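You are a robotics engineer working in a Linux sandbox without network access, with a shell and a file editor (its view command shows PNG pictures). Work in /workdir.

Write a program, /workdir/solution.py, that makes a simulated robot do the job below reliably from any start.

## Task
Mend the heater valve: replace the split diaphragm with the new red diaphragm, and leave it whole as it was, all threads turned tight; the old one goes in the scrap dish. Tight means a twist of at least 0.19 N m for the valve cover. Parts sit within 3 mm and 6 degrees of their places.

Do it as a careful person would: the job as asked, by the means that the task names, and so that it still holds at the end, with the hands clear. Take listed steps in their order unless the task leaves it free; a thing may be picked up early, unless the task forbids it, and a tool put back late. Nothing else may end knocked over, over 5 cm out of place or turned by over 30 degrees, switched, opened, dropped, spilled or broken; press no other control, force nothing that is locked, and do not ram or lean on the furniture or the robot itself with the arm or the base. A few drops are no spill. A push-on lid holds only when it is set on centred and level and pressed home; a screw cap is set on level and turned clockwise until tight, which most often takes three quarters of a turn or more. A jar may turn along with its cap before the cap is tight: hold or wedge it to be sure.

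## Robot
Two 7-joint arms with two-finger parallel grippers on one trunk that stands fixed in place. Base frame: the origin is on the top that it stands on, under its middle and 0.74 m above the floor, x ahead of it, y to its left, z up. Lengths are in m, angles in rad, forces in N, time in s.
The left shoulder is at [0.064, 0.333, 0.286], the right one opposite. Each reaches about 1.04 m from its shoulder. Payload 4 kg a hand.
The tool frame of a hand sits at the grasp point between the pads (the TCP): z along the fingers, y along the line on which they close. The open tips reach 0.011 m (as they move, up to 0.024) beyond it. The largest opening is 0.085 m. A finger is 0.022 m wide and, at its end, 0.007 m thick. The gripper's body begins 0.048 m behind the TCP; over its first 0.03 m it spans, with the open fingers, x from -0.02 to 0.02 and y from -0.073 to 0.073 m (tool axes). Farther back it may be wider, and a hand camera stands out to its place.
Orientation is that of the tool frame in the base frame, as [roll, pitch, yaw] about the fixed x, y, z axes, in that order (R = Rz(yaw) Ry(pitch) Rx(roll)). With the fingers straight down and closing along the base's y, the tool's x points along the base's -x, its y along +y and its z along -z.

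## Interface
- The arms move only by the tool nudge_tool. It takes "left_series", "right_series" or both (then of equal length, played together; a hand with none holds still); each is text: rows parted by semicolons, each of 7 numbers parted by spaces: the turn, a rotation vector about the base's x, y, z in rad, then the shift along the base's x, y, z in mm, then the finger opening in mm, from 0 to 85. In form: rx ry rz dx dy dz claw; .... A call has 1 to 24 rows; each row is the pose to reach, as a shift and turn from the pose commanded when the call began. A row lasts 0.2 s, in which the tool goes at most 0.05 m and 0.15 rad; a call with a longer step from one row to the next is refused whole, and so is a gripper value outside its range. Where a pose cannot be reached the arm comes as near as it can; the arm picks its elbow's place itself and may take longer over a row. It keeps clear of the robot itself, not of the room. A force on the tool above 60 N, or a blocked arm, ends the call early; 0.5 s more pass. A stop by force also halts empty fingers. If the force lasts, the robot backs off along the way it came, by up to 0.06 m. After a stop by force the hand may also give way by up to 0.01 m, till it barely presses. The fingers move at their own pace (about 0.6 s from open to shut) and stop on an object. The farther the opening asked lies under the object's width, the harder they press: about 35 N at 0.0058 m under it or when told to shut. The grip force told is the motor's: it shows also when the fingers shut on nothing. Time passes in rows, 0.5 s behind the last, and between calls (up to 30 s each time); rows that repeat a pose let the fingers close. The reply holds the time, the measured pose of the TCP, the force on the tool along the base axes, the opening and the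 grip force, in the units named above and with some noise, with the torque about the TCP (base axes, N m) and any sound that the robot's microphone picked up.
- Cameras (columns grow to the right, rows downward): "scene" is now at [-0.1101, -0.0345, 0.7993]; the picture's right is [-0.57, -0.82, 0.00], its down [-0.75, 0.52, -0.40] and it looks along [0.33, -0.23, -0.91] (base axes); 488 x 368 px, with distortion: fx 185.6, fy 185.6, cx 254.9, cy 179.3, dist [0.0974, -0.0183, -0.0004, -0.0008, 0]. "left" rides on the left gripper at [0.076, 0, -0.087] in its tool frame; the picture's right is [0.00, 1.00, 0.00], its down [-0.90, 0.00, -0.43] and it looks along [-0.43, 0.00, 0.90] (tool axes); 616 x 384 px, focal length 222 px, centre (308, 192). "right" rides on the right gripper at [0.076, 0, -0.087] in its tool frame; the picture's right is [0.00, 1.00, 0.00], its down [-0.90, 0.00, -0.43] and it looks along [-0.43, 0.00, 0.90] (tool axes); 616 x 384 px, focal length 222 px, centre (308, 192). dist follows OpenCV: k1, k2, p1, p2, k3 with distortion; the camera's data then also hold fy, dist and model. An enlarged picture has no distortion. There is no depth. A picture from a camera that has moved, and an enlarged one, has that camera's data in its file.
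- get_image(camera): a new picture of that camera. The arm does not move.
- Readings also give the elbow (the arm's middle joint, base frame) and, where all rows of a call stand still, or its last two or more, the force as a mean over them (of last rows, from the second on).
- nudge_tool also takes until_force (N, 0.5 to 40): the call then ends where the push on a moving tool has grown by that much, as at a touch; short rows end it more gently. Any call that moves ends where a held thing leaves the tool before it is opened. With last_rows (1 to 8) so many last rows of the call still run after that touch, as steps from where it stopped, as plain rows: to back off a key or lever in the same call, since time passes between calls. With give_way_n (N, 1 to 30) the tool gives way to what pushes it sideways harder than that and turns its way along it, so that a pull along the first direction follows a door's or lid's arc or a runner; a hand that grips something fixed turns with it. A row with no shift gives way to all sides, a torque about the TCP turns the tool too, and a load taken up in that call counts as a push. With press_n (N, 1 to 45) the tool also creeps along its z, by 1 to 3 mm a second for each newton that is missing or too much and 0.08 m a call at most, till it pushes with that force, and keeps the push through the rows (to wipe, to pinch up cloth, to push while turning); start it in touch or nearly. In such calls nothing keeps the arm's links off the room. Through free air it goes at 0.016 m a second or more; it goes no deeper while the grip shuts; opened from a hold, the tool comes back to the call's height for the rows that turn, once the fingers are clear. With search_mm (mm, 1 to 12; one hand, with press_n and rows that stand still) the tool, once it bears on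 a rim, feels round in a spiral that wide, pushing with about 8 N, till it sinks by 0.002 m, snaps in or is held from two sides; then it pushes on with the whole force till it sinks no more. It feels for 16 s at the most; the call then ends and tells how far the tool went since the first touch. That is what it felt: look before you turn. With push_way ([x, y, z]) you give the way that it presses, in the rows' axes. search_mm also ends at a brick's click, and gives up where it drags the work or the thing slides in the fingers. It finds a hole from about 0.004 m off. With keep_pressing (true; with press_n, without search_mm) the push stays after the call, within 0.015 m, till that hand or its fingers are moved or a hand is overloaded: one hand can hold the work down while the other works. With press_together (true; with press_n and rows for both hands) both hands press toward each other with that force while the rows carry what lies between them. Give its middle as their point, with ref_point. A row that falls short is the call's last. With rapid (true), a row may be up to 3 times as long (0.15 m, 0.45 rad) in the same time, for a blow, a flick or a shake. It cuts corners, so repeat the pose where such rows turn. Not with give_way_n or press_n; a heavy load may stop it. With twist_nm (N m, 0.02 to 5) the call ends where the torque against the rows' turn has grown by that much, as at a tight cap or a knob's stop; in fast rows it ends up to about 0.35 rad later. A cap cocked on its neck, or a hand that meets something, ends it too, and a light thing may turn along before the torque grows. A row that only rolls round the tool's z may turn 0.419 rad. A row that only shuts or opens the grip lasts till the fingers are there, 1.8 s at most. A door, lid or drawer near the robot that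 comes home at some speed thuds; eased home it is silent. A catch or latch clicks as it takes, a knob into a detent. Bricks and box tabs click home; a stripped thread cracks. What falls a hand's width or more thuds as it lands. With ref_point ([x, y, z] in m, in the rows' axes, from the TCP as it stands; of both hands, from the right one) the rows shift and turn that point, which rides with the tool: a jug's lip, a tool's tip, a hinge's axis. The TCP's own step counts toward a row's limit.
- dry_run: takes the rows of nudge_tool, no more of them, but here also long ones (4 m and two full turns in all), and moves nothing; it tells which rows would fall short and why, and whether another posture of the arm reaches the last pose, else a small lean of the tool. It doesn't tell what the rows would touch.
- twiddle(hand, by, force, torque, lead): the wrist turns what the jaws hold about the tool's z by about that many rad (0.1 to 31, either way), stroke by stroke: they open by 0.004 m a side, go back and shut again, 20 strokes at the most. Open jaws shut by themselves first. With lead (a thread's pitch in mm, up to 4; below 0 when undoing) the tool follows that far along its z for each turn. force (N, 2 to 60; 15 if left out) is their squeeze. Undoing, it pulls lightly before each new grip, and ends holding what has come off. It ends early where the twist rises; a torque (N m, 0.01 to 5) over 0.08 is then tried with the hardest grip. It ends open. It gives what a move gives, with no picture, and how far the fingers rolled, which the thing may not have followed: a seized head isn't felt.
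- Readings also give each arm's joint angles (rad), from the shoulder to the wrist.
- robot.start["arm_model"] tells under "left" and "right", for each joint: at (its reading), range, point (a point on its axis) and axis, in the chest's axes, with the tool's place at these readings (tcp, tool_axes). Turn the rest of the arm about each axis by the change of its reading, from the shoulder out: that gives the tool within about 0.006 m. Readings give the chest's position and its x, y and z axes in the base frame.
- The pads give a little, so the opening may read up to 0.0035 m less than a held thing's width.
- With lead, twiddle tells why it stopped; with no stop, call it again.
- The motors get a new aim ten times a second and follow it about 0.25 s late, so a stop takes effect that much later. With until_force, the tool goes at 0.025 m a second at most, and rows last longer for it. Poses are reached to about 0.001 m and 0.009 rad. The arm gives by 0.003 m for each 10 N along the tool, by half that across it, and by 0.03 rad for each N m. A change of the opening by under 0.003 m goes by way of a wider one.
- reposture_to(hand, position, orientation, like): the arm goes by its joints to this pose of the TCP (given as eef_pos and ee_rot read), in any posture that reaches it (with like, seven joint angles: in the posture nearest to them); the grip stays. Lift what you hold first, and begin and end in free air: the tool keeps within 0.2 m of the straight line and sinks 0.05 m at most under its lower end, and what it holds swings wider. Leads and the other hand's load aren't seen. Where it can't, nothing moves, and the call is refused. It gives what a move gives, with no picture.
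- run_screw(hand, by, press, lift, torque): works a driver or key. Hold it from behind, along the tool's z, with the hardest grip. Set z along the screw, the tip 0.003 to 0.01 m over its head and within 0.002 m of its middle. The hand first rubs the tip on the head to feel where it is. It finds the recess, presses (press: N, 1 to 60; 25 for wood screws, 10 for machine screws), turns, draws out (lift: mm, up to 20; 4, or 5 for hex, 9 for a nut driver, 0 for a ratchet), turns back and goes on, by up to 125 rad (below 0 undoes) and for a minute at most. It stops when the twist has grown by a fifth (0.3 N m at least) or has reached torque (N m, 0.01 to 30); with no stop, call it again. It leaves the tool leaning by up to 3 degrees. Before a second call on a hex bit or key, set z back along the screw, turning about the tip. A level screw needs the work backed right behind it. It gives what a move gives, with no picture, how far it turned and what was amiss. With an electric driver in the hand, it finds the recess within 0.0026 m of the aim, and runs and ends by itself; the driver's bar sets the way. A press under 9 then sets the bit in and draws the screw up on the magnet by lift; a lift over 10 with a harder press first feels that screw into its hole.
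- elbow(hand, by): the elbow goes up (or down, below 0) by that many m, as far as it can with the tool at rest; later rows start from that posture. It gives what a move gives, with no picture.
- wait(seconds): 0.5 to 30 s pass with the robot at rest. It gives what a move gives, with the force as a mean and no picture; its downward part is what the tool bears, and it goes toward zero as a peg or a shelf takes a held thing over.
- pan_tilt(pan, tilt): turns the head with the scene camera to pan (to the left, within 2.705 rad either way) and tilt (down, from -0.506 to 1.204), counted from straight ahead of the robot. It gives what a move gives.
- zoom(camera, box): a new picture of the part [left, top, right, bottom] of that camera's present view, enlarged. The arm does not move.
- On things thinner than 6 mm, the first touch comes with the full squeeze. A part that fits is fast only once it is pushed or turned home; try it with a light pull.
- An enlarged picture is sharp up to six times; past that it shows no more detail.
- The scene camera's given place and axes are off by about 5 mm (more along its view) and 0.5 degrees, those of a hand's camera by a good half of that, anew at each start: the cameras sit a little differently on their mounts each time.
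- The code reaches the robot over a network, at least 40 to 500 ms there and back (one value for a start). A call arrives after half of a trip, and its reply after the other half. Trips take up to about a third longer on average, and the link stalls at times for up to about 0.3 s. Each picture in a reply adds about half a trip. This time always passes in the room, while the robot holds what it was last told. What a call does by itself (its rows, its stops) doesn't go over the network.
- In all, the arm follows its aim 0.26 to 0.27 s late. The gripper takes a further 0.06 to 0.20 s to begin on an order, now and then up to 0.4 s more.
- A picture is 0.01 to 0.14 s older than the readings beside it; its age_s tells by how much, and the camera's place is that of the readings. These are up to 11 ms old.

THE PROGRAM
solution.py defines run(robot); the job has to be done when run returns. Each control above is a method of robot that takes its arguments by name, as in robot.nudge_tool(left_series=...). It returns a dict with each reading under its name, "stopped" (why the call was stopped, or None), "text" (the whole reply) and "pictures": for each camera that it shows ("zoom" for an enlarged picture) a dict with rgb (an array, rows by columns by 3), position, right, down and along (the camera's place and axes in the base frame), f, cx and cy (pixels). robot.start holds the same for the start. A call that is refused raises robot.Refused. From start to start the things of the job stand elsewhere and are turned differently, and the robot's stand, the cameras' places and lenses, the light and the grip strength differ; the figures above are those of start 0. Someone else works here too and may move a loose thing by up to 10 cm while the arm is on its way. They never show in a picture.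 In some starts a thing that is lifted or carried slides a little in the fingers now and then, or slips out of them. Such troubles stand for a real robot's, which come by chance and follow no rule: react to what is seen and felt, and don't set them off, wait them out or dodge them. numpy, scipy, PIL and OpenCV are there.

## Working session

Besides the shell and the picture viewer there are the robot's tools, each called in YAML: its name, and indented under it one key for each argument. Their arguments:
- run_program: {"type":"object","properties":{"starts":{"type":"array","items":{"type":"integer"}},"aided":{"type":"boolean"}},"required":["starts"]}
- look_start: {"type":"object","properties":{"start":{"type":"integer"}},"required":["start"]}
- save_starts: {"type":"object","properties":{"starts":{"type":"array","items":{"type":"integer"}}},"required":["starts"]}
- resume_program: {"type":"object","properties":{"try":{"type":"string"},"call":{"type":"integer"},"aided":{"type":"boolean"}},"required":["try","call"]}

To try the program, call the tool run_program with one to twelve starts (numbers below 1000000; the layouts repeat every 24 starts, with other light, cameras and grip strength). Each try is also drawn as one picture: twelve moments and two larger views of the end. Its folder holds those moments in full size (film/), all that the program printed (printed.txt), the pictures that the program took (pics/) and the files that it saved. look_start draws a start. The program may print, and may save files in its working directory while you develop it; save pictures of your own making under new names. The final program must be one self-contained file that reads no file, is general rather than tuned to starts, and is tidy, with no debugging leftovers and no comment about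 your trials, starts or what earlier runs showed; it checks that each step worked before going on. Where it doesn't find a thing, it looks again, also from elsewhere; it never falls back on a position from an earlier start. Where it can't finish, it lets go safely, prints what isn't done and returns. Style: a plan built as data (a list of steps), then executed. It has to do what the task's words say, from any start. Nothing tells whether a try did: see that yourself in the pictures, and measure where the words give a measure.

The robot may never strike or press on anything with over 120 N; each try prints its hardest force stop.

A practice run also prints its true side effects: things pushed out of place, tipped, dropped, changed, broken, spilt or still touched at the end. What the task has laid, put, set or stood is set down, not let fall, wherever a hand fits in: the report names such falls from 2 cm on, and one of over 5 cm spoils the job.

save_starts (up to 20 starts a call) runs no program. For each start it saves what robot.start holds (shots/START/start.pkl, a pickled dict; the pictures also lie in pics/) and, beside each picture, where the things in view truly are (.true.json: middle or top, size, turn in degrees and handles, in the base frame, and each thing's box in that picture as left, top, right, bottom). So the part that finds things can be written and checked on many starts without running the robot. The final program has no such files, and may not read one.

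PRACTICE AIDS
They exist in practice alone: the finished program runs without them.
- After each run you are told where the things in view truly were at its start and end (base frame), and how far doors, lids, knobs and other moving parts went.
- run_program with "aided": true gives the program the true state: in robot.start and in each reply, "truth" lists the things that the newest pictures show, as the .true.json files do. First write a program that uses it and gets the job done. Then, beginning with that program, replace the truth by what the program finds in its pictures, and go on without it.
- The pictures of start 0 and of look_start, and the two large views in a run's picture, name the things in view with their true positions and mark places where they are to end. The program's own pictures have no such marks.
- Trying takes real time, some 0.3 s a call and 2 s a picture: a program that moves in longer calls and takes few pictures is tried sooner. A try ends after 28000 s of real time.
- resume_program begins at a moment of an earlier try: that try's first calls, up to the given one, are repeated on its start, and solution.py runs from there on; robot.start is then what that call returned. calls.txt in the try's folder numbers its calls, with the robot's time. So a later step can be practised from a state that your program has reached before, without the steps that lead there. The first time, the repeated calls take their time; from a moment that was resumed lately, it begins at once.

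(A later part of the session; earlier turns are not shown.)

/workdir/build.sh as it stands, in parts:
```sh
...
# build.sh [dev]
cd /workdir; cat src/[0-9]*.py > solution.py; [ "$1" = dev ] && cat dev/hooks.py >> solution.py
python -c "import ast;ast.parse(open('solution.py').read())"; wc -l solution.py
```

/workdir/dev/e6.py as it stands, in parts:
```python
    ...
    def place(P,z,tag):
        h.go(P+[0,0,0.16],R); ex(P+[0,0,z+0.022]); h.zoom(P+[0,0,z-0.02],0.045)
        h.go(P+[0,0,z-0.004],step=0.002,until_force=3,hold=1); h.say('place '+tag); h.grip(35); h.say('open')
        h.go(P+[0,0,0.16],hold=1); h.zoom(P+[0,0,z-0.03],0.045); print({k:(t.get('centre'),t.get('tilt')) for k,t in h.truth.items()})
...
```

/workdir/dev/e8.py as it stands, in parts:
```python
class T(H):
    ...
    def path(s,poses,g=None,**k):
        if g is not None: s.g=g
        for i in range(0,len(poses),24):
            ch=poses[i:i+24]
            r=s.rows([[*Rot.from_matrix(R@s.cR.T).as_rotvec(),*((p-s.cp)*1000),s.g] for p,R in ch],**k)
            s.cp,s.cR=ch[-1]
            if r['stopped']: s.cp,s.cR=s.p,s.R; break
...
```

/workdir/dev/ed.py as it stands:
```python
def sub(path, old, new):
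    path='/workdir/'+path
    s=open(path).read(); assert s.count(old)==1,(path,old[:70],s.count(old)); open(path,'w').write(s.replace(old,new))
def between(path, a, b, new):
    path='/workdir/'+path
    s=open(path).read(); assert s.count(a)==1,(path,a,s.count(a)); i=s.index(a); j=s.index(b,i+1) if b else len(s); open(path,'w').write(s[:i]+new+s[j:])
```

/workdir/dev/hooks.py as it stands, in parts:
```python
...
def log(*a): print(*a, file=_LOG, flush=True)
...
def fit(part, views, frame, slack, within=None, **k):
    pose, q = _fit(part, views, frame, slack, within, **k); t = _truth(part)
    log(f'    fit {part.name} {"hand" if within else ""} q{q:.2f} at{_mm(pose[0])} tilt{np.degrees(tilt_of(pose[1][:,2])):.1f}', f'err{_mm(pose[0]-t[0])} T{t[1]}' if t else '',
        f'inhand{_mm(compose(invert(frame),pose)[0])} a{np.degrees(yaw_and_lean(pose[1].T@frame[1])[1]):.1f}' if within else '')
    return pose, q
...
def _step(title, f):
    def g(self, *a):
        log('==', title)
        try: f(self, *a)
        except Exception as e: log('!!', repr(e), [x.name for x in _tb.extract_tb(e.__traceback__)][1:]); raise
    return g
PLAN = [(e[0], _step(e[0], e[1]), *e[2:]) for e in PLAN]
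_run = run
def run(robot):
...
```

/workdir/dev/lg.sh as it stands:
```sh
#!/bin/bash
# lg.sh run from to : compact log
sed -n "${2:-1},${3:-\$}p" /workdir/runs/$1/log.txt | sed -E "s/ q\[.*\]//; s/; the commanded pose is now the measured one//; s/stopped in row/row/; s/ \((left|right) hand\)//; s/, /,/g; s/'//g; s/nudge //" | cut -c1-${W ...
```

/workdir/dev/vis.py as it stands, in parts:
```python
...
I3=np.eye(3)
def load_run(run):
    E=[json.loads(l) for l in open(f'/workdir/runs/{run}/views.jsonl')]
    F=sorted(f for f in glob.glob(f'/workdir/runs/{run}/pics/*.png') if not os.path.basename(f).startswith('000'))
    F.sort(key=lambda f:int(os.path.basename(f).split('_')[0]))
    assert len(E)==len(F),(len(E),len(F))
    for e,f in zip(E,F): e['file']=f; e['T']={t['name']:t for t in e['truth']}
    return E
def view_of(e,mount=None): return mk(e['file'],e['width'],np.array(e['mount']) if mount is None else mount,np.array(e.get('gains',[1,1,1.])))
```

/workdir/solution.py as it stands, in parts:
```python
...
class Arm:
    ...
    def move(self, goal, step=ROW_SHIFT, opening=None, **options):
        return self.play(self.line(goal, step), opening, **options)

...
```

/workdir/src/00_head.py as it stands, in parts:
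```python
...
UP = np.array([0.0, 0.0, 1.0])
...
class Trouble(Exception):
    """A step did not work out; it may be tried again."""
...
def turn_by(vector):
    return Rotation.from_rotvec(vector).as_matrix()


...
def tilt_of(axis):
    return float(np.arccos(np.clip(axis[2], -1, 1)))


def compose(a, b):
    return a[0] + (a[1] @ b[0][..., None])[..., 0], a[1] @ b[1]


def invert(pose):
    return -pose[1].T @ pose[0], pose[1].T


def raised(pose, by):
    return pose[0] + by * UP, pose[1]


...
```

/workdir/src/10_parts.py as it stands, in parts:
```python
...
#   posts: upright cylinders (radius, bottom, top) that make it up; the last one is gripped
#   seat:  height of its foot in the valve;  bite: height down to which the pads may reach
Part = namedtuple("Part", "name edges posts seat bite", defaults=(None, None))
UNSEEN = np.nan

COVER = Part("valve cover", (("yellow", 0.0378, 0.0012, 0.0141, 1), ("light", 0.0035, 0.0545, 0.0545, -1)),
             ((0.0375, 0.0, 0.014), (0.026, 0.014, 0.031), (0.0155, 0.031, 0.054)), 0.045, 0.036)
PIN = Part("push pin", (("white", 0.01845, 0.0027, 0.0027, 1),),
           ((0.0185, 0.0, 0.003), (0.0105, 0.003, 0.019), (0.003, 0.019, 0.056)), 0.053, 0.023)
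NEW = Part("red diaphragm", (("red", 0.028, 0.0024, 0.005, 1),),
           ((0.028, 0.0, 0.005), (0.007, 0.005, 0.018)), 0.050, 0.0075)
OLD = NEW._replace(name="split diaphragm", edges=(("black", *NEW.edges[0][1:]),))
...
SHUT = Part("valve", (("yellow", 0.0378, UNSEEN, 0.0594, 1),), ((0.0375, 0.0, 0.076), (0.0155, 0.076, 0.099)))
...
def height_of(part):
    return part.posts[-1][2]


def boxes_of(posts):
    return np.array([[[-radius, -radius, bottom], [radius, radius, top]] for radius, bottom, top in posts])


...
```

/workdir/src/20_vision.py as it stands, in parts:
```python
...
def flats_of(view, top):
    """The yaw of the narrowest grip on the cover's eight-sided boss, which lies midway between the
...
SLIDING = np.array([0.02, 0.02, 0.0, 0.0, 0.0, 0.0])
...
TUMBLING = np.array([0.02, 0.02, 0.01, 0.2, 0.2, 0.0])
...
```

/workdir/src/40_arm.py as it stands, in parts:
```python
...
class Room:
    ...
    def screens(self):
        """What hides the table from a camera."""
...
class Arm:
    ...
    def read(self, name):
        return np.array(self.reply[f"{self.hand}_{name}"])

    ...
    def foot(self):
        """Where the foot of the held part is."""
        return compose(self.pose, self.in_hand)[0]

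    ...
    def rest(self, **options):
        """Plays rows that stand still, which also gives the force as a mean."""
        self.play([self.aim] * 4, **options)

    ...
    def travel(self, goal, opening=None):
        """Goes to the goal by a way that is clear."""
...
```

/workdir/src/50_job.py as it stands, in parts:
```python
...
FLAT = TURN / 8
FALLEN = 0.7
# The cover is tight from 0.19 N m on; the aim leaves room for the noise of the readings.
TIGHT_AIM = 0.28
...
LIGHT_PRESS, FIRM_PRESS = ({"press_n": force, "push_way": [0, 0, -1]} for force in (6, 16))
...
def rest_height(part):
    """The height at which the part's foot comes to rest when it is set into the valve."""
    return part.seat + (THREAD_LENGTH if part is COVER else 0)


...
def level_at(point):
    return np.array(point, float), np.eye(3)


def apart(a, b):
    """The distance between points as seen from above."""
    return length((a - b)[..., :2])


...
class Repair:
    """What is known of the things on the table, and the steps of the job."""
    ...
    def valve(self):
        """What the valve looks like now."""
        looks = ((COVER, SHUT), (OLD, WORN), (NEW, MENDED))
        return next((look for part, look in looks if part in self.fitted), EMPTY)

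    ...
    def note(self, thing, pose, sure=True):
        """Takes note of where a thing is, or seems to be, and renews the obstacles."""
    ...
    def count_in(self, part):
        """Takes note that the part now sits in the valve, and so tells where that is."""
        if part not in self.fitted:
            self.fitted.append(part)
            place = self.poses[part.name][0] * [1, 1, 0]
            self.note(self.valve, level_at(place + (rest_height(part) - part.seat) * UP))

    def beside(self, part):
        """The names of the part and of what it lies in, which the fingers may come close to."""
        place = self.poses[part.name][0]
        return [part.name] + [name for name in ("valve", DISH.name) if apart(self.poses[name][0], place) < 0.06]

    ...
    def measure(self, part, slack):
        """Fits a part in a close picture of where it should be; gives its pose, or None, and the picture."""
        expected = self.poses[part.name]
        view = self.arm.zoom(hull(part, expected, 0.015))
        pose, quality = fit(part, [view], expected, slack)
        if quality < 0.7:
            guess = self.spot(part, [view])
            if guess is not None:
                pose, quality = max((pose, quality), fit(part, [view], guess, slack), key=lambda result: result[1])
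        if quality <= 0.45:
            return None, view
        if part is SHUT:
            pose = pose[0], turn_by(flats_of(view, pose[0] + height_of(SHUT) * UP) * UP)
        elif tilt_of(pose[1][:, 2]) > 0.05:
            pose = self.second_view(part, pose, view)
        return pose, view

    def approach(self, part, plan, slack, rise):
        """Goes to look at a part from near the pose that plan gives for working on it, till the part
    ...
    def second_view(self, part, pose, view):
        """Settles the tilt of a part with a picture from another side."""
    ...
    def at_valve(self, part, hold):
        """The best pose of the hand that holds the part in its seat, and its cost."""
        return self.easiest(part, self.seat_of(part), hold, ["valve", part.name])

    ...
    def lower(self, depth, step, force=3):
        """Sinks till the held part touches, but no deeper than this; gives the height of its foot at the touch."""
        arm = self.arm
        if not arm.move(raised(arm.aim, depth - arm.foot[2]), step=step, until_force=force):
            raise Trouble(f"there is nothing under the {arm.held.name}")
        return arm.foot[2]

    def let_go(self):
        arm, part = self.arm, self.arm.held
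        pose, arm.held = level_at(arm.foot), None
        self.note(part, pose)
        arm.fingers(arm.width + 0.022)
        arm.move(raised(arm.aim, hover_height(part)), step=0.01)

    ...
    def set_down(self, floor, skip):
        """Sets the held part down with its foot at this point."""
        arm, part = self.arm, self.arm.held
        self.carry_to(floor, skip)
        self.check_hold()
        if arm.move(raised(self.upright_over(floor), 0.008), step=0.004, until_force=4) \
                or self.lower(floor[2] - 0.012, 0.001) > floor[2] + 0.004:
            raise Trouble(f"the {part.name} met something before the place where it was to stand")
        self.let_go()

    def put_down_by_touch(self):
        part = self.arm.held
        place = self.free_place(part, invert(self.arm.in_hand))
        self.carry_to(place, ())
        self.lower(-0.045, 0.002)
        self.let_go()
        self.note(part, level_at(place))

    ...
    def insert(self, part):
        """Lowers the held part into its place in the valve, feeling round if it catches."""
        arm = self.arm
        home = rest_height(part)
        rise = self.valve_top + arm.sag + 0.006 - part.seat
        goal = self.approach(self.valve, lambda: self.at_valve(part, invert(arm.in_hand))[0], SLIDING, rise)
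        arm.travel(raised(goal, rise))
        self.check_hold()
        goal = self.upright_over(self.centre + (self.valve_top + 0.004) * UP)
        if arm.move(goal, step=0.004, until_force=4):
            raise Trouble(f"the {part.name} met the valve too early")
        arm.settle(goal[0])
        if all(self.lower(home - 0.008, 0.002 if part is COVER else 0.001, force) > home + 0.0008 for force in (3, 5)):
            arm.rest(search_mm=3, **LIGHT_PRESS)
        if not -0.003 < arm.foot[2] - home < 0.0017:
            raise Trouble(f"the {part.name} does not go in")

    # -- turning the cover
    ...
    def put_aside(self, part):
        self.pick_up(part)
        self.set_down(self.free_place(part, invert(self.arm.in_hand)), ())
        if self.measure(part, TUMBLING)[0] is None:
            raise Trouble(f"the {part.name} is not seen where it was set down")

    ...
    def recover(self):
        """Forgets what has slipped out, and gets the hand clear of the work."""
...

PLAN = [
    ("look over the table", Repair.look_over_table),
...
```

```bash
cd /workdir; cp -r src dev/src_v41; python3 - <<'E'
import sys; sys.path.insert(0,'dev')
from ed import sub
p='src/10_parts.py'
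sub(p,'''#   seat:  height of its foot in the valve;  bite: height down to which the pads may reach
Part = namedtuple("Part", "name edges posts seat bite", defaults=(None, None))''','''#   seat:  height of its foot in the valve;  bite: height down to which the pads may reach
#   guide: the last length of its way into the valve, on which it can no longer go astray
Part = namedtuple("Part", "name edges posts seat bite guide", defaults=(None, None, 0.0008))''')
sub(p,'''(("white", 0.01845, 0.0027, 0.0027, 1),),
           ((0.0185, 0.0, 0.003), (0.0105, 0.003, 0.019), (0.003, 0.019, 0.056)), 0.053, 0.023)''','''(("white", 0.01845, 0.0017, 0.003, 1),),
           ((0.0185, 0.0, 0.003), (0.0105, 0.003, 0.019), (0.003, 0.019, 0.056)), 0.053, 0.023, 0.007)''')
p='src/50_job.py'
sub(p,'''        if part is SHUT:
            pose = pose[0], turn_by(flats_of(view, pose[0] + height_of(SHUT) * UP) * UP)
        elif tilt_of(pose[1][:, 2]) > 0.05:
            pose = self.second_view(part, pose, view)
        return pose, view
''','''        if part is SHUT:
            return (pose[0], turn_by(flats_of(view, pose[0] + height_of(SHUT) * UP) * UP)), view
        if tilt_of(pose[1][:, 2]) > TILTED:
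            pose = self.second_view(part, pose, view)
        return pose if tilt_of(pose[1][:, 2]) > TILTED else level_at(pose[0]), view
''')
sub(p,'FALLEN = 0.7\n','TILTED, FALLEN = 0.05, 0.7\n')
sub(p,'''        goal = self.approach(self.valve, lambda: self.at_valve(part, invert(arm.in_hand))[0], SLIDING, rise)
        arm.travel(raised(goal, rise))
''','''        goal = self.approach(self.valve, lambda: self.at_valve(part, invert(arm.in_hand))[0], SLIDING, rise)
        if PIN in self.fitted:
            self.check_seat(PIN)
        arm.travel(raised(goal, rise))
''')
sub(p,'''        if all(self.lower(home - 0.008, 0.002 if part is COVER else 0.001, force) > home + 0.0008 for force in (3, 5)):
            arm.rest(search_mm=3, **LIGHT_PRESS)
        if not -0.003 < arm.foot[2] - home < 0.0017:
            raise Trouble(f"the {part.name} does not go in")
''','''        step = 0.002 if part is COVER else 0.001
        if all(self.lower(home - 0.008, step, force) > home + part.guide for force in (3, 5)):
            arm.rest(search_mm=3, **LIGHT_PRESS)
        if not -0.003 < arm.foot[2] - home < part.guide + 0.001:
            raise Trouble(f"the {part.name} does not go in")

    def check_seat(self, part):
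        """Sees that the part sits level in the valve."""
        pose, _ = self.measure(part, TUMBLING)
        if pose is None or apart(pose[0], self.centre) > 0.015 or abs(pose[0][2] - rest_height(part)) > 0.007 \\
                or tilt_of(pose[1][:, 2]) > 0.085:
            raise Trouble(f"the {part.name} does not sit right")
        self.note(part, pose)
''')
sub(p,'''        self.let_go()
        pose, _ = self.measure(part, TUMBLING)
        if pose is None or apart(pose[0], self.centre) > 0.015 or abs(pose[0][2] - rest_height(part)) > 0.007 \\
                or tilt_of(pose[1][:, 2]) > 0.085:
            raise Trouble(f"the {part.name} does not sit right")
        self.note(part, pose)
        self.count_in(part)
''','''        self.let_go()
        self.check_seat(part)
        self.count_in(part)

    def take_out(self, part):
        """Puts the part aside if it is in the hand or in the valve."""
        if self.arm.held is part or (not self.arm.held and "valve" in self.beside(part)):
            self.put_aside(part)
''')
s=open(p).read()
i=s.index('PLAN = [')
s=s[:i]+'''OPENING = [
    ("look over the table", Repair.look_over_table),
    ("check the hand's camera", Repair.check_camera),
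    ("unscrew the cover", Repair.pick_up, COVER),
    ("put the cover aside", Repair.put_aside, COVER),
    ("put the push pin aside", Repair.put_aside, PIN),
    ("lay the split diaphragm in the scrap dish", Repair.scrap, OLD),
]
FITTING = [
    ("fit the red diaphragm", Repair.fit_in, NEW),
    ("fit the push pin", Repair.fit_in, PIN),
    ("set the cover on", Repair.fit_in, COVER),
    ("screw the cover tight", Repair.screw_on_cover),
]
ENDING = [
    ("see that the split diaphragm is still in the dish", Repair.scrap, OLD),
    ("take the hand clear", Repair.withdraw),
]
PLAN = OPENING + FITTING + ENDING
# If the fitting can't be got right, a part underneath may be out of place: all come out and go in anew.
FRESH_START = [
    ("get clear", Repair.recover),
    ("take the cover off again", Repair.take_out, COVER),
    ("take the push pin out again", Repair.take_out, PIN),
    ("take the red diaphragm out again", Repair.take_out, NEW),
] + FITTING + ENDING
ATTEMPTS, FRESH_STARTS = 8, 2


def carry_out(robot, repair, title, step, *arguments):
    """Tries a step, and after trouble again; tells whether it was done."""
    for attempt in range(ATTEMPTS):
        try:
            if attempt:
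                repair.recover()
            step(repair, *arguments)
            return True
        except (Trouble, ValueError, robot.Refused) as trouble:
            print(f"{title}: {trouble}")
    return False


def run(robot):
    repair, steps, fresh_starts = Repair(robot), PLAN, FRESH_STARTS
    while steps:
        if carry_out(robot, repair, *steps[0]):
            steps = steps[1:]
        elif steps[0] in FITTING and fresh_starts:
            steps, fresh_starts = FRESH_START, fresh_starts - 1
        else:
            carry_out(robot, repair, "get clear", Repair.recover)
            carry_out(robot, repair, "let go safely", Repair.give_up)
            print("Not done: " + "; ".join(title for title, *_ in steps))
            return
    print("The valve is mended.")
'''
open(p,'w').write(s)
p='dev/hooks.py'
sub(p,"PLAN = [(e[0], _step(e[0], e[1]), *e[2:]) for e in PLAN]\n","""_co = carry_out
def carry_out(robot, repair, title, step, *a): return _co(robot, repair, title, _step(title, step), *a)
""")
E
cat build.sh; cat src/00_head.py | head -40
cat > /tmp/p4.py <<'E'
import sys,re; sys.path.insert(0,'/workdir/dev')
from vis import *
from multiprocessing import Pool
runs=sorted(os.path.basename(os.path.dirname(f)) for f in glob.glob('/workdir/runs/0[34]*/views.jsonl'))
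def one(run):
    try: E=load_run(run)
    except AssertionError: return []
    L=open(f'/workdir/runs/{run}/log.txt').read().split('\n'); out=[]
    for i,l in enumerate(L):
        if l.startswith('    fit valve  q') and 'zoom' in L[i-1]:
            n=int(L[i-1].split()[0]); e=[e for e in E if e['n']==n][0]
            if e['held']=='valve cover' and 'red diaphragm' in e['fitted']:
                v=view_of(e); tool=[np.array(x) for x in e['tool']]
                v.screens['c']=(compose(tool,[np.array(x) for x in e['in_hand']]),boxes_of(COVER.posts))
                c=np.array(e['valve'])*[1,1,0]+0.053*UP
                pose,q=fit(PIN,[v],(c,I3),TUMBLING); out.append((run,round(q,2),np.round(1000*(pose[0]-c),1).tolist(),round(np.degrees(tilt_of(pose[1][:,2])),1)))
    return out
if __name__=='__main__':
    with Pool(2) as p: R=sum(p.map(one,runs),[])
    print(len(R)); 
    for r in sorted(R,key=lambda r:r[1])[:8]: print(r)
    for r in sorted(R,key=lambda r:-r[3])[:8]: print(r)
E
python3 /tmp/p4.py
```

```text
#!/bin/bash
# build.sh [dev]
cd /workdir; cat src/[0-9]*.py > solution.py; [ "$1" = dev ] && cat dev/hooks.py >> solution.py
python -c "import ast;ast.parse(open('solution.py').read())"; wc -l solution.py
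"""Mend the heater valve: open it, swap the diaphragm, and close it tight again.

One hand does the work and sees with its own camera.  Lengths are in m, angles in rad.
A pose is a pair (point, axes): a place, and a 3 x 3 matrix with the axes as its columns.
"""
from collections import namedtuple
from contextlib import suppress
from itertools import product

import cv2
import numpy as np
from scipy import ndimage
from scipy.optimize import least_squares
from scipy.spatial.transform import Rotation, Slerp

UP = np.array([0.0, 0.0, 1.0])
TURN = 2 * np.pi


class Trouble(Exception):
    """A step did not work out; it may be tried again."""


# ---------------------------------------------------------------- geometry

def length(v):
    return np.linalg.norm(v, axis=-1)


def unit(v):
    return v / np.maximum(length(v), 1e-12)[..., None]


def dot(a, b):
    return (a * b).sum(-1)


def wrap(angle, period=TURN):
    return (angle + period / 2) % period - period / 2

65
('034_start100', np.float64(0.89), [-0.2, 0.6, -1.0], np.float64(0.5))
('032_start76', np.float64(0.93), [-0.1, -0.2, -0.5], np.float64(0.7))
('033_start94', np.float64(0.94), [-0.5, 0.0, -2.0], np.float64(1.6))
('035_start107', np.float64(0.94), [-0.9, 0.4, -1.0], np.float64(0.8))
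('032_start83', np.float64(0.95), [-0.7, 0.6, -1.2], np.float64(2.2))
('032_start72', np.float64(0.97), [0.3, 0.0, -1.2], np.float64(1.9))
('034_start107', np.float64(0.97), [-0.4, 0.6, -0.7], np.float64(0.7))
('041_start203', np.float64(0.97), [-0.4, -0.6, -0.6], np.float64(0.6))
('033_start87', np.float64(1.0), [0.8, -0.5, -1.2], np.float64(9.6))
('033_start84', np.float64(1.0), [-0.1, 0.2, 0.9], np.float64(5.5))
('032_start74', np.float64(1.0), [-1.7, 2.2, -0.0], np.float64(4.6))
('032_start73', np.float64(1.0), [-0.5, 1.7, -0.3], np.float64(4.4))
('032_start79', np.float64(1.0), [-0.6, 0.1, 0.3], np.float64(4.4))
('041_start335', np.float64(1.0), [0.5, -0.1, -0.9], np.float64(4.4))
('032_start73', np.float64(1.0), [-0.5, 1.6, -0.3], np.float64(4.3))
('035_start204', np.float64(1.0), [-0.4, -0.1, 0.2], np.float64(4.3))
```

```bash
cd /workdir; python3 - <<'E'
import sys; sys.path.insert(0,'dev')
from ed import sub
p='src/50_job.py'
sub(p,"            self.check_seat(PIN)\n","            self.check_seat(PIN, SLIDING)\n")
sub(p,'''    def check_seat(self, part):
        """Sees that the part sits level in the valve."""
        pose, _ = self.measure(part, TUMBLING)''','''    def check_seat(self, part, slack):
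        """Sees that the part sits in the valve as it should."""
        pose, _ = self.measure(part, slack)''')
sub(p,"        self.check_seat(part)\n","        self.check_seat(part, TUMBLING)\n")
E
cat > dev/inject.py <<'E'

# ---- practice only: make the program's own mistakes on purpose, to try the way back
_ONCE = set()
_ins = Repair.insert
def _insert(self, part):
    _ins(self, part)
    if part is PIN and 'A' not in _ONCE:
        _ONCE.add('A'); log('## drag the diaphragm')
        a = self.arm; a.move((a.aim[0] + [0.004, 0, 0.0015], a.aim[1]), step=0.001)
        raise Trouble('dragged on purpose')
    if part is COVER: _ONCE.add('C')
Repair.insert = _insert
_pu = Repair.pick_up
def _pick(self, part, onward=None):
    if part is COVER and PIN in self.fitted and NEW in self.fitted and 'B' not in _ONCE:
        _ONCE.add('B'); log('## take the pin away')
        self.put_aside(PIN); self.fitted.append(PIN); place = self.poses[PIN.name]; self.note(self.valve, level_at(self.centre))
        self.room.fixed.append((*place[0][:2], 0.02, 0, 0.06))
        _pu(self, part, onward); self.room.fixed.pop(); return
    _pu(self, part, onward)
Repair.pick_up = _pick
E
./build.sh dev; cat dev/inject.py >> solution.py
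```

```text
1800 solution.py
```

run_program:
  starts: [91,78,74,84]
  aided: true

```text
start 91: the program ran to its end; ended at 868 s after 452 calls; force stops 0; side effects: none; picture: runs/042_start91/film.png
truly, at the start (base frame, m): heater valve middle [0.247, -0.363, 0.028], turned -105.0 degrees; red diaphragm middle [0.401, -0.276, 0.009], turned 150.0 degrees; push pin middle [0.247, -0.363, 0.081], turned -105.0 degrees; valve cover middle [0.247, -0.363, 0.072], turned -105.0 degrees; scrap top [0.384, -0.491, 0.004], turned -68.0 degrees; heater valve leaflet middle [0.452, -0.087, 0.133], turned -47.0 degrees; scrap dish middle [0.384, -0.491, 0.01], turned -68.0 degrees
truly, at the end (base frame, m): heater valve middle [0.247, -0.362, 0.028], turned -106.0 degrees; push pin middle [0.246, -0.362, 0.081], turned -156.0 degrees; valve cover middle [0.247, -0.362, 0.072], turned -56.0 degrees; split diaphragm middle [0.385, -0.49, 0.013], turned -142.0 degrees; scrap top [0.384, -0.491, 0.004], turned -68.0 degrees; scrap dish middle [0.384, -0.491, 0.01], turned -68.0 degrees; heater valve leaflet middle [0.452, -0.087, 0.133], turned -47.0 degrees
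fit the push pin: dragged on purpose
fit the push pin: the push pin does not sit right
set the cover on: the push pin does not sit right
set the cover on: the push pin does not sit right
set the cover on: the push pin does not sit right
set the cover on: the push pin does not sit right
set the cover on: the push pin does not sit right
set the cover on: the push pin does not sit right
set the cover on: the push pin does not sit right
set the cover on: the push pin does not sit right
take the push pin out again: the fingers did not get the push pin
The valve is mended.

start 78: the program ran to its end; ended at 1230 s after 604 calls; force stops 0; side effects: none; picture: runs/042_start78/film.png
truly, at the start (base frame, m): heater valve middle [0.268, 0.286, 0.028], turned -134.0 degrees; red diaphragm middle [0.192, 0.424, 0.017], turned -80.0 degrees; push pin middle [0.268, 0.286, 0.081], turned -134.0 degrees; valve cover middle [0.268, 0.286, 0.072], turned -134.0 degrees; scrap top [0.203, 0.078, 0.004], turned -84.0 degrees; scrap dish middle [0.203, 0.078, 0.01], turned -84.0 degrees; heater valve leaflet middle [0.455, 0.28, 0.133], turned -90.0 degrees; repair mat middle [0.202, 0.511, 0.004], turned -82.0 degrees
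truly, at the end (base frame, m): heater valve middle [0.269, 0.284, 0.028], turned -136.0 degrees; valve cover middle [0.269, 0.284, 0.072], turned -64.0 degrees; split diaphragm middle [0.206, 0.078, 0.013], turned 151.0 degrees; scrap top [0.203, 0.078, 0.004], turned -84.0 degrees; scrap dish middle [0.203, 0.078, 0.01], turned -84.0 degrees; heater valve leaflet middle [0.455, 0.28, 0.133], turned -90.0 degrees
fit the push pin: dragged on purpose
fit the push pin: the push pin does not sit right
set the cover on: the push pin does not sit right
set the cover on: the push pin does not sit right
set the cover on: the push pin does not sit right
set the cover on: the push pin does not sit right
set the cover on: the push pin does not sit right
set the cover on: the push pin does not sit right
set the cover on: the push pin does not sit right
set the cover on: the push pin does not sit right
take the push pin out again: the fingers did not get the push pin
fit the red diaphragm: the red diaphragm slipped out of the fingers
fit the red diaphragm: there is no clear way
The valve is mended.

start 74: the program ran to its end; ended at 901 s after 464 calls; force stops 0; side effects: none; picture: runs/042_start74/film.png
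truly, at the start (base frame, m): heater valve middle [0.263, -0.206, 0.028], turned -38.0 degrees; red diaphragm middle [0.077, -0.153, 0.017], turned -125.0 degrees; valve cover middle [0.263, -0.206, 0.072], turned -38.0 degrees; scrap top [0.462, -0.15, 0.004], turned -3.0 degrees; heater valve leaflet middle [0.338, 0.103, 0.133], turned -7.0 degrees; scrap dish middle [0.462, -0.15, 0.01], turned -3.0 degrees
truly, at the end (base frame, m): heater valve middle [0.264, -0.207, 0.028], turned -37.0 degrees; red diaphragm middle [0.264, -0.208, 0.059], turned 180.0 degrees; valve cover middle [0.264, -0.207, 0.072], turned 81.0 degrees; split diaphragm middle [0.461, -0.15, 0.013], turned -37.0 degrees; scrap top [0.462, -0.15, 0.004], turned -3.0 degrees; scrap dish middle [0.462, -0.15, 0.01], turned -3.0 degrees; heater valve leaflet middle [0.338, 0.103, 0.133], turned -7.0 degrees
fit the push pin: dragged on purpose
fit the push pin: the push pin does not sit right
set the cover on: the push pin does not sit right
set the cover on: the push pin does not sit right
set the cover on: the push pin does not sit right
set the cover on: the push pin does not sit right
set the cover on: the push pin does not sit right
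set the cover on: the push pin does not sit right
set the cover on: the push pin does not sit right
set the cover on: the push pin does not sit right
take the push pin out again: the fingers did not get the push pin
fit the red diaphragm: the red diaphragm does not sit right
The valve is mended.

start 84: the program ran to its end; ended at 961 s after 477 calls; force stops 0; side effects: none; picture: runs/042_start84/film.png
truly, at the start (base frame, m): heater valve middle [0.326, 0.203, 0.028], turned 151.0 degrees; red diaphragm middle [0.509, 0.202, 0.017], turned 7.0 degrees; push pin middle [0.326, 0.203, 0.081], turned 151.0 degrees; valve cover middle [0.326, 0.203, 0.072], turned 151.0 degrees; scrap top [0.13, 0.176, 0.004], turned -164.0 degrees; heater valve leaflet middle [0.357, -0.107, 0.133], turned -169.0 degrees; repair mat middle [0.54, 0.175, 0.004], turned 180.0 degrees; scrap dish middle [0.13, 0.176, 0.01], turned -164.0 degrees
truly, at the end (base frame, m): heater valve middle [0.327, 0.202, 0.028], turned 150.0 degrees; valve cover middle [0.327, 0.202, 0.072], turned -167.0 degrees; split diaphragm middle [0.134, 0.173, 0.013], turned 76.0 degrees; scrap top [0.13, 0.176, 0.004], turned -164.0 degrees; scrap dish middle [0.13, 0.176, 0.01], turned -164.0 degrees; heater valve leaflet middle [0.357, -0.107, 0.133], turned -169.0 degrees; repair mat middle [0.54, 0.175, 0.004], turned 180.0 degrees
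fit the red diaphragm: the red diaphragm does not sit right
fit the push pin: dragged on purpose
set the cover on: the push pin does not sit right
set the cover on: the push pin does not sit right
set the cover on: the push pin does not sit right
set the cover on: the push pin does not sit right
set the cover on: the push pin does not sit right
set the cover on: the push pin does not sit right
set the cover on: the push pin does not sit right
set the cover on: the push pin does not sit right
take the push pin out again: the fingers did not get the push pin
The valve is mended.
```

```bash
cd /workdir; for s in 91 78; do echo "#### $s"; dev/lg.sh 042_start$s | awk '/## drag/{p=1} /## take/{p=0} p' | head -90; done
```

```text
#### 91
## drag the diaphragm
  164 r x5  t349.1 p[249.1,-362.9,101.1] y7 l8.9 F[-2.8,-1.2,0.5] M[0.03,0.18,0.02] foot[249.9,-363.2,53.5] w0.0058 g22.6 
!! Trouble(dragged on purpose) [fit_in,_insert]
  165 r x5  t350.8 p[251.2,-362.1,154.7] y7 l8.5 F[-0.2,-0.9,-0.7] M[0.04,0.0,0.02] foot[252.3,-362.4,107.1] w0.0058 g23.1 
== fit the push pin
  166 r x4  t352.4 p[207.2,-367.5,152.8] y8 l8.6 F[-0.7,0.5,-0.7] M[0.0,-0.01,0.02] foot[208.3,-367.8,105.2] w0.0058 g22.1 
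  167 zoom right
    fit valve  q0.50 at[249.4,-363.0,0.0] tilt0.0 err[2.4,0.0,0.0] T0 
    spot valve -> [250.0,-362.0,0.0] 0.1s
    fit valve  q0.51 at[249.4,-363.0,0.0] tilt0.0 err[2.4,0.0,0.0] T0 
  168 r x3  t354.7 p[247.9,-363.5,153.7] y8 l8.7 F[0.2,0.1,-0.6] M[0.0,-0.02,0.02] foot[248.8,-363.5,106.1] w0.0058 g22.7 
  169 zoom right
    fit push pin hand q0.94 at[248.7,-363.1,105.7] tilt0.7 err[1.7,0.9,-0.3] T1 inhand[8.1,-0.1,47.3] a8.0
  170 r x9 {until_force: 4} t357.6 p[248.3,-363.6,119.2] y8 l8.2 F[-0.2,0.3,-1.2] M[-0.02,0.0,-0.03] foot[249.5,-363.1,71.2] w0.0058 g22.3 
  171 r x24 {until_force: 3} t359.9 p[248.4,-363.4,114.6] y8 l8.2 F[0.5,0.6,0.6] M[-0.01,0.01,0.03] foot[249.6,-362.9,66.6] w0.0058 g22.7 STOP row 8: the force on the tool changed by as much as was asked; the c
    lower 0.045 -> 0.06664710794196127 0.0s
  172 r x22 {until_force: 5} t363.5 p[248.3,-363.1,103.8] y8 l8.2 F[0.2,0.2,0.4] M[0.03,-0.02,-0.01] foot[249.5,-362.6,55.8] w0.0058 g22.7 STOP row 13: the force on the tool changed by as much as was asked; the
    lower 0.045 -> 0.05584710794196128 0.0s
  173 r x2  t365.0 p[248.2,-363.1,103.8] y8 l8.2 F[-0.5,-0.5,-0.3] M[0.01,-0.01,-0.02]  w0.028 g0.0 
  174 r x7  t367.1 p[248.6,-363.8,166.4] y8 l8.1 F[-0.3,0.2,-0.7] M[-0.01,0.04,0.02]  w0.028 g0.0 
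  175 zoom right
    fit push pin  q0.90 at[248.7,-362.6,53.9] tilt3.8 err[3.7,-0.6,-1.1] T5 
  176 r x14  t371.2 p[248.8,-363.4,200.0] y-82 l-0.2 F[-0.4,-0.2,-0.3] M[0.03,0.03,0.03]  w0.028 g0.0 
  177 zoom right
    fit push pin  q0.88 at[249.4,-362.6,55.2] tilt5.5 err[4.4,-0.6,0.2] T5 
    fit push pin  q0.88 at[249.4,-362.6,55.2] tilt5.5 err[4.4,-0.6,0.2] T5 
!! Trouble(the push pin does not sit right) [fit_in,check_seat]
  178 r x2  t373.1 p[248.8,-363.3,200.0] y-82 l-0.2 F[-0.5,0.6,-0.6] M[-0.02,-0.03,0.0]  w0.0529 g0.0 
  179 r x1  t374.0 p[248.8,-363.3,200.0] y-82 l-0.2 F[0.6,0.0,0.7] M[0.0,-0.02,-0.01]  w0.0529 g0.0 
== fit the push pin
  180 r x5  t375.9 p[250.4,-364.5,166.7] y-60 l10.0 F[0.0,-0.8,0.3] M[-0.02,-0.03,0.01]  w0.0529 g0.1 
  181 zoom right
    fit push pin  q0.90 at[248.7,-362.9,55.2] tilt5.7 err[3.7,-0.9,0.2] T5 
  182 r x15  t380.2 p[249.1,-363.4,201.1] y30 l-0.2 F[-0.6,-1.3,0.6] M[0.04,-0.01,0.02]  w0.0529 g0.0 
  183 zoom right
    fit push pin  q0.89 at[248.9,-362.8,54.6] tilt5.9 err[3.9,-0.8,-0.4] T5 
    fit push pin  q0.89 at[248.9,-362.8,54.6] tilt5.9 err[3.9,-0.8,-0.4] T5 
  184 r x4  t382.4 p[246.9,-358.8,166.4] y30 l17.5 F[1.0,0.2,0.0] M[0.0,-0.01,0.02]  w0.0281 g0.0 
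  185 r x13 {until_force: 8} t385.8 p[247.8,-358.7,103.5] y30 l17.3 F[-0.2,-0.1,0.0] M[0.01,-0.04,-0.02]  w0.0281 g0.0 
  186 zoom right
    fit push pin  q0.83 at[249.0,-362.9,54.6] tilt5.9 err[4.0,-0.9,-0.4] T5 
  187 r x1  t387.1 p[248.0,-358.6,103.7] y30 l17.3 F[0.1,-0.7,-0.2] M[-0.01,-0.01,0.01]  w0.0281 g0.1 
  188 r x2  t388.6 p[247.9,-358.6,103.6] y30 l17.3 F[-0.6,0.8,0.0] M[0.01,-0.03,0.0]  w0.006 g22.3 
  189 r x6 {until_force: 9} t390.5 p[248.4,-358.4,115.0] y30 l17.3 F[-0.4,-0.6,0.5] M[0.01,0.06,0.04]  w0.006 g22.1 
  190 r x4  t392.1 p[247.4,-358.0,151.2] y30 l17.3 F[0.5,-0.3,-0.7] M[0.0,-0.03,-0.03] foot[248.4,-362.7,102.5] w0.006 g22.3 
  191 r x3  t393.5 p[218.2,-381.0,151.1] y30 l19.9 F[0.2,0.0,-0.2] M[0.02,0.02,0.01] foot[215.0,-383.1,102.3] w0.006 g22.2 
  192 zoom right
    fit valve  q0.61 at[248.7,-364.1,0.0] tilt0.0 err[1.7,-1.1,0.0] T0 
    spot valve -> [250.0,-362.0,0.0] 0.1s
    fit valve  q0.61 at[248.7,-364.1,0.0] tilt0.0 err[1.7,-1.1,0.0] T0 
  193 r x3  t395.7 p[252.4,-361.4,151.2] y38 l20.1 F[0.8,0.2,-0.3] M[0.03,-0.05,0.0] foot[249.4,-364.0,102.4] w0.006 g22.2 
  194 zoom right
    fit push pin hand q0.92 at[250.0,-364.5,102.5] tilt1.8 err[2.0,0.5,-0.5] T1 inhand[13.2,0.7,47.1] a18.3
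  195 r x8 {until_force: 4} t398.5 p[250.0,-362.0,121.2] y38 l18.4 F[0.6,0.1,-0.3] M[0.0,-0.01,0.02] foot[248.6,-364.0,72.4] w0.006 g22.4 
  196 r x24 {until_force: 3} t400.4 p[250.4,-362.7,116.9] y38 l18.4 F[-0.2,0.9,1.4] M[0.03,0.02,-0.02] foot[249.0,-364.7,68.1] w0.006 g22.9 STOP row 6: the force on the tool changed by as much as was asked; the
    lower 0.045 -> 0.06807312019067097 0.0s
  197 r x24 {until_force: 5} t401.9 p[250.4,-362.5,116.7] y38 l18.4 F[0.2,0.1,0.2] M[0.01,0.02,-0.01] foot[249.0,-364.5,67.9] w0.006 g22.5 STOP row 4: the force on the tool changed by as much as was asked; the 
    lower 0.045 -> 0.06787312019067096 0.0s
  198 r x4 {search_mm: 3,press_n: 6,push_way: [0,0,-1]} t407.0 p[250.7,-361.2,101.3] y38 l18.8 F[0.6,0.5,0.5] M[0.02,0.01,0.01] foot[249.0,-363.4,52.5] w0.006 g23.2 STOP row 4: it sank and bears again,or is hel
  199 r x2  t408.6 p[250.7,-361.2,101.2] y38 l18.8 F[-0.3,0.6,0.3] M[-0.01,0.02,0.04]  w0.0277 g0.0 
  200 r x7  t410.7 p[250.3,-360.5,164.0] y38 l18.6 F[-0.5,0.2,-1.0] M[0.03,-0.02,0.01]  w0.0277 g0.0 
  201 zoom right
    fit push pin  q0.90 at[248.4,-363.9,52.3] tilt2.1 err[1.4,0.1,-0.7] T0 
== set the cover on
#### 78
## drag the diaphragm
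  168 l x5  t370.2 p[272.3,284.2,101.5] y-22 l8.6 F[-3.6,0.4,0.3] M[0.01,0.11,0.0] foot[270.1,285.5,54.2] w0.0059 g19.1 
!! Trouble(dragged on purpose) [fit_in,_insert]
  169 l x5  t372.0 p[274.6,284.1,152.6] y-23 l8.1 F[-0.5,-0.6,-0.1] M[-0.02,-0.01,0.0] foot[272.8,285.3,105.3] w0.0059 g19.4 
== fit the push pin
  170 l x3  t373.5 p[234.6,298.8,153.0] y-23 l8.1 F[-0.1,-0.7,-1.2] M[-0.04,0.01,0.0] foot[232.8,300.0,105.7] w0.0059 g20.0 
  171 zoom left
    fit valve  q0.49 at[269.4,286.4,0.0] tilt0.0 err[1.4,1.4,0.0] T0 
    spot valve -> [270.0,286.0,0.0] 0.1s
    fit valve  q0.49 at[269.4,286.4,0.0] tilt0.0 err[1.4,1.4,0.0] T0 
  172 l x3  t375.7 p[270.7,283.5,153.2] y-23 l8.2 F[-0.5,-0.5,-1.4] M[-0.01,-0.03,-0.01] foot[268.9,284.8,105.9] w0.0059 g19.0 
  173 l x1  t376.7 p[271.1,286.3,152.8] y-22 l8.2 F[-1.1,-0.3,-0.5] M[0.0,0.01,-0.01] foot[269.3,287.6,105.5] w0.0059 g19.4 
  174 zoom left
    fit push pin hand q0.99 at[268.9,287.7,103.0] tilt0.7 err[0.9,0.7,-1.0] T1 inhand[4.6,-0.5,49.7] a7.5
  175 l x8 {until_force: 4} t379.6 p[271.5,286.4,121.9] y-23 l7.4 F[0.3,-0.4,0.0] M[0.01,0.02,0.0] foot[270.0,287.7,72.0] w0.0059 g19.6 
  176 l x1  t380.6 p[271.2,285.6,122.0] y-23 l7.3 F[0.6,0.6,-0.7] M[0.01,0.0,0.0] foot[269.8,286.8,72.1] w0.0059 g19.6 
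  177 l x24 {until_force: 3} t382.7 p[271.6,285.3,117.4] y-23 l7.3 F[0.3,-1.0,0.7] M[-0.05,0.0,0.03] foot[270.2,286.5,67.5] w0.0059 g19.9 STOP row 7: the force on the tool changed by as much as was asked; the c
    lower 0.045 -> 0.06752400850489734 0.0s
  178 l x23 {until_force: 5} t384.2 p[271.7,285.0,116.9] y-23 l7.3 F[0.1,-0.1,0.5] M[-0.03,0.04,0.0] foot[270.3,286.2,67.0] w0.0059 g18.9 STOP row 4: the force on the tool changed by as much as was asked; the c
    lower 0.045 -> 0.06702400850489734 0.0s
  179 l x4 {search_mm: 3,press_n: 6,push_way: [0,0,-1]} t388.8 p[271.6,284.3,105.8] y-23 l7.8 F[-0.3,-0.2,0.3] M[-0.02,-0.01,-0.01] foot[269.8,285.8,55.9] w0.0059 g19.9 STOP row 4: it sank and bears again,or is
  180 l x2  t390.4 p[271.6,284.3,105.8] y-23 l7.8 F[0.5,-0.3,0.0] M[0.05,0.03,0.02]  w0.0278 g0.1 
  181 l x7  t392.6 p[271.6,284.0,169.5] y-23 l7.7 F[-0.1,-0.3,0.0] M[0.03,-0.01,-0.03]  w0.0278 g0.1 
  182 zoom left
    fit push pin  q0.89 at[269.5,285.8,54.8] tilt4.7 err[2.5,0.8,-0.2] T5 
  183 l x14  t396.8 p[269.3,286.4,201.2] y68 l0.2 F[0.7,1.1,0.6] M[0.0,0.01,0.03]  w0.0278 g0.0 
  184 zoom left
    fit push pin  q0.89 at[270.3,285.5,56.2] tilt6.5 err[3.3,0.5,1.2] T5 
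    fit push pin  q0.89 at[270.3,285.5,56.2] tilt6.5 err[3.3,0.5,1.2] T5 
!! Trouble(the push pin does not sit right) [fit_in,check_seat]
  185 l x2  t399.0 p[269.1,286.5,200.9] y68 l0.2 F[0.6,-0.1,-0.3] M[0.0,0.01,0.01]  w0.0528 g0.0 
  186 l x1  t400.0 p[269.1,286.5,200.9] y68 l0.2 F[-0.6,-0.3,0.5] M[-0.05,0.05,0.02]  w0.0528 g0.0 
== fit the push pin
  187 l x3  t401.5 p[270.4,287.3,166.6] y67 l9.7 F[-0.1,0.0,0.0] M[0.0,0.0,0.0]  w0.0528 g0.1 
  188 zoom left
    fit push pin  q0.92 at[270.1,284.9,55.3] tilt5.2 err[3.1,-0.1,0.3] T5 
  189 l x15  t405.9 p[270.3,285.0,201.6] y-23 l-0.0 F[0.6,-0.3,0.2] M[0.04,0.0,0.02]  w0.0528 g0.0 
  190 zoom left
    fit push pin  q0.91 at[270.4,285.6,56.5] tilt6.9 err[3.4,0.6,1.5] T5 
    fit push pin  q0.91 at[270.4,285.6,56.5] tilt6.9 err[3.4,0.6,1.5] T5 
  191 l x3  t408.0 p[266.4,285.5,167.7] y-22 l3.6 F[0.1,-0.6,0.2] M[0.04,-0.05,0.01]  w0.028 g0.1 
  192 l x13 {until_force: 8} t411.4 p[266.1,284.0,104.5] y-22 l3.6 F[0.4,0.0,-0.3] M[0.01,-0.01,0.02]  w0.028 g0.0 
  193 zoom left
    fit push pin  q0.85 at[270.5,285.4,56.5] tilt6.9 err[3.5,0.4,1.5] T5 
  194 l x1  t412.9 p[266.2,284.0,104.8] y-22 l3.5 F[0.8,-0.6,0.1] M[0.0,0.03,0.02]  w0.028 g0.1 
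  195 l x2  t414.5 p[266.8,283.4,104.8] y-22 l3.5 F[-0.1,0.0,-0.2] M[-0.01,0.04,0.01]  w0.0058 g20.2 
  196 l x6 {until_force: 9} t416.5 p[266.8,284.2,116.5] y-22 l3.4 F[0.1,0.3,-0.4] M[0.0,-0.02,-0.01]  w0.0058 g19.9 
  197 l x4  t418.0 p[266.1,283.9,152.6] y-22 l3.5 F[0.1,-0.3,0.2] M[-0.01,-0.03,0.0] foot[270.3,285.1,104.8] w0.0058 g19.9 
  198 l x3  t419.6 p[234.5,301.0,152.4] y-22 l9.9 F[0.4,0.2,0.5] M[0.04,0.02,-0.03] foot[232.7,301.7,104.4] w0.0058 g19.5 
  199 zoom left
    fit valve  q0.70 at[268.7,286.4,0.0] tilt0.0 err[0.7,1.4,0.0] T0 
    spot valve -> [270.0,286.0,0.0] 0.1s
    fit valve  q0.68 at[268.7,286.5,0.0] tilt0.0 err[0.7,1.5,0.0] T0 
  200 l x3  t422.1 p[271.5,284.4,151.7] y-23 l9.7 F[0.0,-0.7,0.0] M[-0.04,0.02,-0.04] foot[269.9,285.1,103.7] w0.0058 g19.9 
  201 l x1  t423.1 p[269.7,285.9,153.8] y-22 l9.6 F[-0.4,-0.3,0.4] M[0.0,0.02,0.01] foot[268.2,286.5,105.8] w0.0058 g19.4 
  202 zoom left
    fit push pin hand q0.99 at[266.8,287.6,104.6] tilt2.8 err[-0.2,0.6,-0.4] T1 inhand[4.9,-0.5,49.1] a6.7
  203 l x8 {until_force: 4} t426.0 p[268.3,287.1,122.0] y-22 l7.0 F[0.1,1.1,-0.8] M[-0.01,0.0,-0.03] foot[267.3,287.8,72.7] w0.0058 g19.7 
  204 l x1  t426.9 p[269.1,286.6,123.1] y-22 l7.0 F[-1.0,-0.5,-0.3] M[0.0,0.0,-0.01] foot[268.2,287.3,73.8] w0.0058 g19.7 
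  205 l x1  t427.9 p[269.3,285.2,123.1] y-22 l7.0 F[-0.6,0.8,0.2] M[-0.01,0.02,0.03] foot[268.4,285.9,73.8] w0.0058 g19.2 
  206 l x24 {until_force: 3} t433.3 p[268.9,285.8,102.3] y-22 l7.0 F[1.0,0.1,0.6] M[0.02,0.02,-0.01] foot[268.0,286.5,53.0] w0.0058 g19.6 STOP row 23: the force on the tool changed by as much as was asked; the 
    lower 0.045 -> 0.05302170837825378 0.0s
  207 l x2  t434.9 p[269.6,285.3,102.3] y-22 l7.0 F[-0.1,0.0,0.2] M[0.01,-0.02,0.01]  w0.0277 g0.1 
  208 l x7  t437.1 p[267.9,285.5,166.0] y-22 l6.9 F[0.3,-0.7,0.0] M[-0.04,0.04,0.0]  w0.0277 g0.1 
  209 zoom left
    fit push pin  q1.00 at[268.1,286.1,52.6] tilt0.2 err[0.1,0.1,-0.4] T0 
== set the cover on
```

```bash
cd /workdir; for s in 84 74; do echo "#### $s"; dev/lg.sh 042_start$s | grep -B14 "red diaphragm does not sit right"; done; dev/lg.sh 041_start332 | grep -B14 "red diaphragm does not sit right"
```

```text
#### 84
  147 l x4 {until_force: 4} t337.9 p[326.0,204.9,90.7] y-142 l-0.2 F[-0.4,0.1,0.9] M[0.01,0.01,0.0] foot[326.5,204.9,60.1] w0.0134 g27.3 
  148 l x1  t338.9 p[326.9,204.2,90.8] y-142 l-0.2 F[0.3,0.5,-0.9] M[-0.02,0.02,-0.02] foot[327.4,204.2,60.2] w0.0134 g26.3 
  149 l x1  t339.9 p[326.9,202.5,90.5] y-143 l-0.2 F[0.9,-0.6,0.0] M[0.03,-0.03,0.01] foot[327.4,202.5,59.9] w0.0134 g27.2 
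  150 l x1  t340.9 p[327.6,203.5,90.6] y-142 l-0.3 F[0.6,0.5,0.3] M[-0.01,0.0,-0.03] foot[328.0,203.4,60.0] w0.0134 g27.0 
  151 l x18 {until_force: 3} t344.2 p[327.3,203.3,80.5] y-142 l-0.2 F[-0.1,-0.1,0.6] M[0.01,0.02,0.02] foot[327.8,203.3,49.9] w0.0134 g27.1 STOP row 12: the force on the tool changed by as much as was asked; th
    lower 0.042 -> 0.04986257885635465 0.0s
  152 l x2  t345.6 p[327.3,203.3,80.4] y-142 l-0.2 F[0.8,-0.1,-0.7] M[-0.02,0.0,0.01]  w0.0355 g0.2 
  153 l x5  t347.4 p[327.1,203.2,121.3] y-143 l-0.2 F[-0.4,0.3,-1.0] M[0.03,0.03,-0.01]  w0.0355 g0.1 
  154 zoom left
    fit red diaphragm  q0.79 at[325.4,201.4,55.8] tilt3.2 err[-2.6,-2.6,5.8] T0 
  155 l x16  t352.2 p[324.5,200.8,185.9] y-53 l-0.1 F[-0.6,0.1,-0.5] M[0.0,0.02,0.01]  w0.0355 g0.1 
  156 zoom left
    fit red diaphragm  q0.67 at[327.9,203.5,49.5] tilt6.8 err[-0.1,-0.5,-0.5] T0 
    fit red diaphragm  q0.67 at[328.0,203.6,49.2] tilt6.4 err[0.0,-0.4,-0.8] T0 
!! Trouble(the red diaphragm does not sit right) [fit_in,check_seat]
#### 74
    fit red diaphragm hand q0.96 at[266.5,-207.4,71.8] tilt0.2 err[1.5,0.6,0.8] T0 inhand[-0.6,1.1,31.3] a-0.2
  334 r x3 {until_force: 4} t636.6 p[264.8,-206.9,91.0] y90 l0.1 F[-0.2,0.2,-1.3] M[0.01,-0.01,0.03] foot[265.9,-207.6,59.7] w0.0139 g27.7 
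  335 r x18 {until_force: 3} t639.0 p[264.9,-206.3,85.1] y90 l0.1 F[0.3,0.3,0.5] M[-0.03,-0.01,0.0] foot[266.0,-207.0,53.8] w0.0139 g27.6 STOP row 9: the force on the tool changed by as much as was asked; the c
    lower 0.042 -> 0.05375009032515363 0.0s
  336 r x12 {until_force: 5} t641.1 p[264.0,-206.4,81.1] y90 l0.1 F[0.6,0.9,2.1] M[0.0,0.0,0.04] foot[265.1,-207.1,49.8] w0.0139 g27.5 STOP row 7: the force on the tool changed by as much as was asked; the comm
    lower 0.042 -> 0.04975009032515364 0.0s
  337 r x2  t642.5 p[264.0,-206.4,81.1] y90 l0.1 F[0.4,-0.1,-0.4] M[0.0,0.02,-0.01]  w0.0355 g0.0 
  338 r x5  t644.2 p[263.2,-206.5,122.1] y90 l0.1 F[-0.4,1.3,0.3] M[0.0,0.01,-0.03]  w0.0355 g0.1 
  339 zoom right
    fit red diaphragm  q0.91 at[264.8,-206.0,52.0] tilt3.3 err[0.8,2.0,2.0] T0 
  340 r x15  t648.7 p[264.7,-205.8,183.0] y-0 l-0.3 F[0.9,-0.7,1.0] M[-0.01,-0.01,0.0]  w0.0355 g0.0 
  341 zoom right
    fit red diaphragm  q0.74 at[265.0,-207.5,48.9] tilt6.4 err[1.0,0.5,-1.1] T0 
    fit red diaphragm  q0.76 at[264.9,-207.5,48.9] tilt6.3 err[0.9,0.5,-1.1] T0 
!! Trouble(the red diaphragm does not sit right) [fit_in,check_seat]
  155 l x1  t312.1 p[316.2,245.2,95.2] y82 l-8.9 F[0.2,-0.3,0.1] M[0.04,0.03,0.02] foot[316.7,245.2,60.9] w0.0142 g25.0 
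  156 l x1  t312.9 p[314.6,246.9,94.8] y82 l-8.9 F[0.8,-0.2,0.0] M[0.06,-0.02,-0.02] foot[315.1,246.9,60.5] w0.0142 g25.0 
  157 l x19 {until_force: 3} t315.3 p[314.0,246.8,88.6] y82 l-8.9 F[-0.5,0.7,0.2] M[0.0,0.01,0.02] foot[314.5,246.8,54.3] w0.0142 g25.0 STOP row 9: the force on the tool changed by as much as was asked; the com
    lower 0.042 -> 0.05425717751787365 0.0s
  158 l x13 {until_force: 5} t317.5 p[314.4,246.3,84.7] y82 l-8.9 F[0.4,0.1,0.7] M[-0.01,-0.01,0.01] foot[314.9,246.3,50.4] w0.0142 g25.0 STOP row 8: the force on the tool changed by as much as was asked; the c
    lower 0.042 -> 0.05035717751787365 0.0s
  159 l x2  t319.0 p[314.3,246.3,84.7] y82 l-8.9 F[0.8,-0.1,0.3] M[0.02,-0.01,0.02]  w0.0361 g0.1 
  160 l x5  t320.7 p[314.1,246.3,126.0] y82 l-8.9 F[0.0,-0.8,0.1] M[-0.01,0.03,0.01]  w0.0361 g0.0 
  161 zoom left
    fit red diaphragm  q0.94 at[314.5,246.5,50.8] tilt7.5 err[0.5,1.5,0.8] T0 
  162 l x15  t324.8 p[313.9,246.7,181.8] y-7 l-0.1 F[0.4,1.0,-0.3] M[0.03,0.01,0.03]  w0.0361 g0.1 
  163 zoom left
    fit red diaphragm  q0.70 at[314.4,246.8,51.8] tilt5.9 err[0.4,1.8,1.8] T0 
    fit red diaphragm  q0.70 at[314.4,246.8,51.8] tilt5.8 err[0.4,1.8,1.8] T0 
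!! Trouble(the red diaphragm does not sit right) [fit_in]
```

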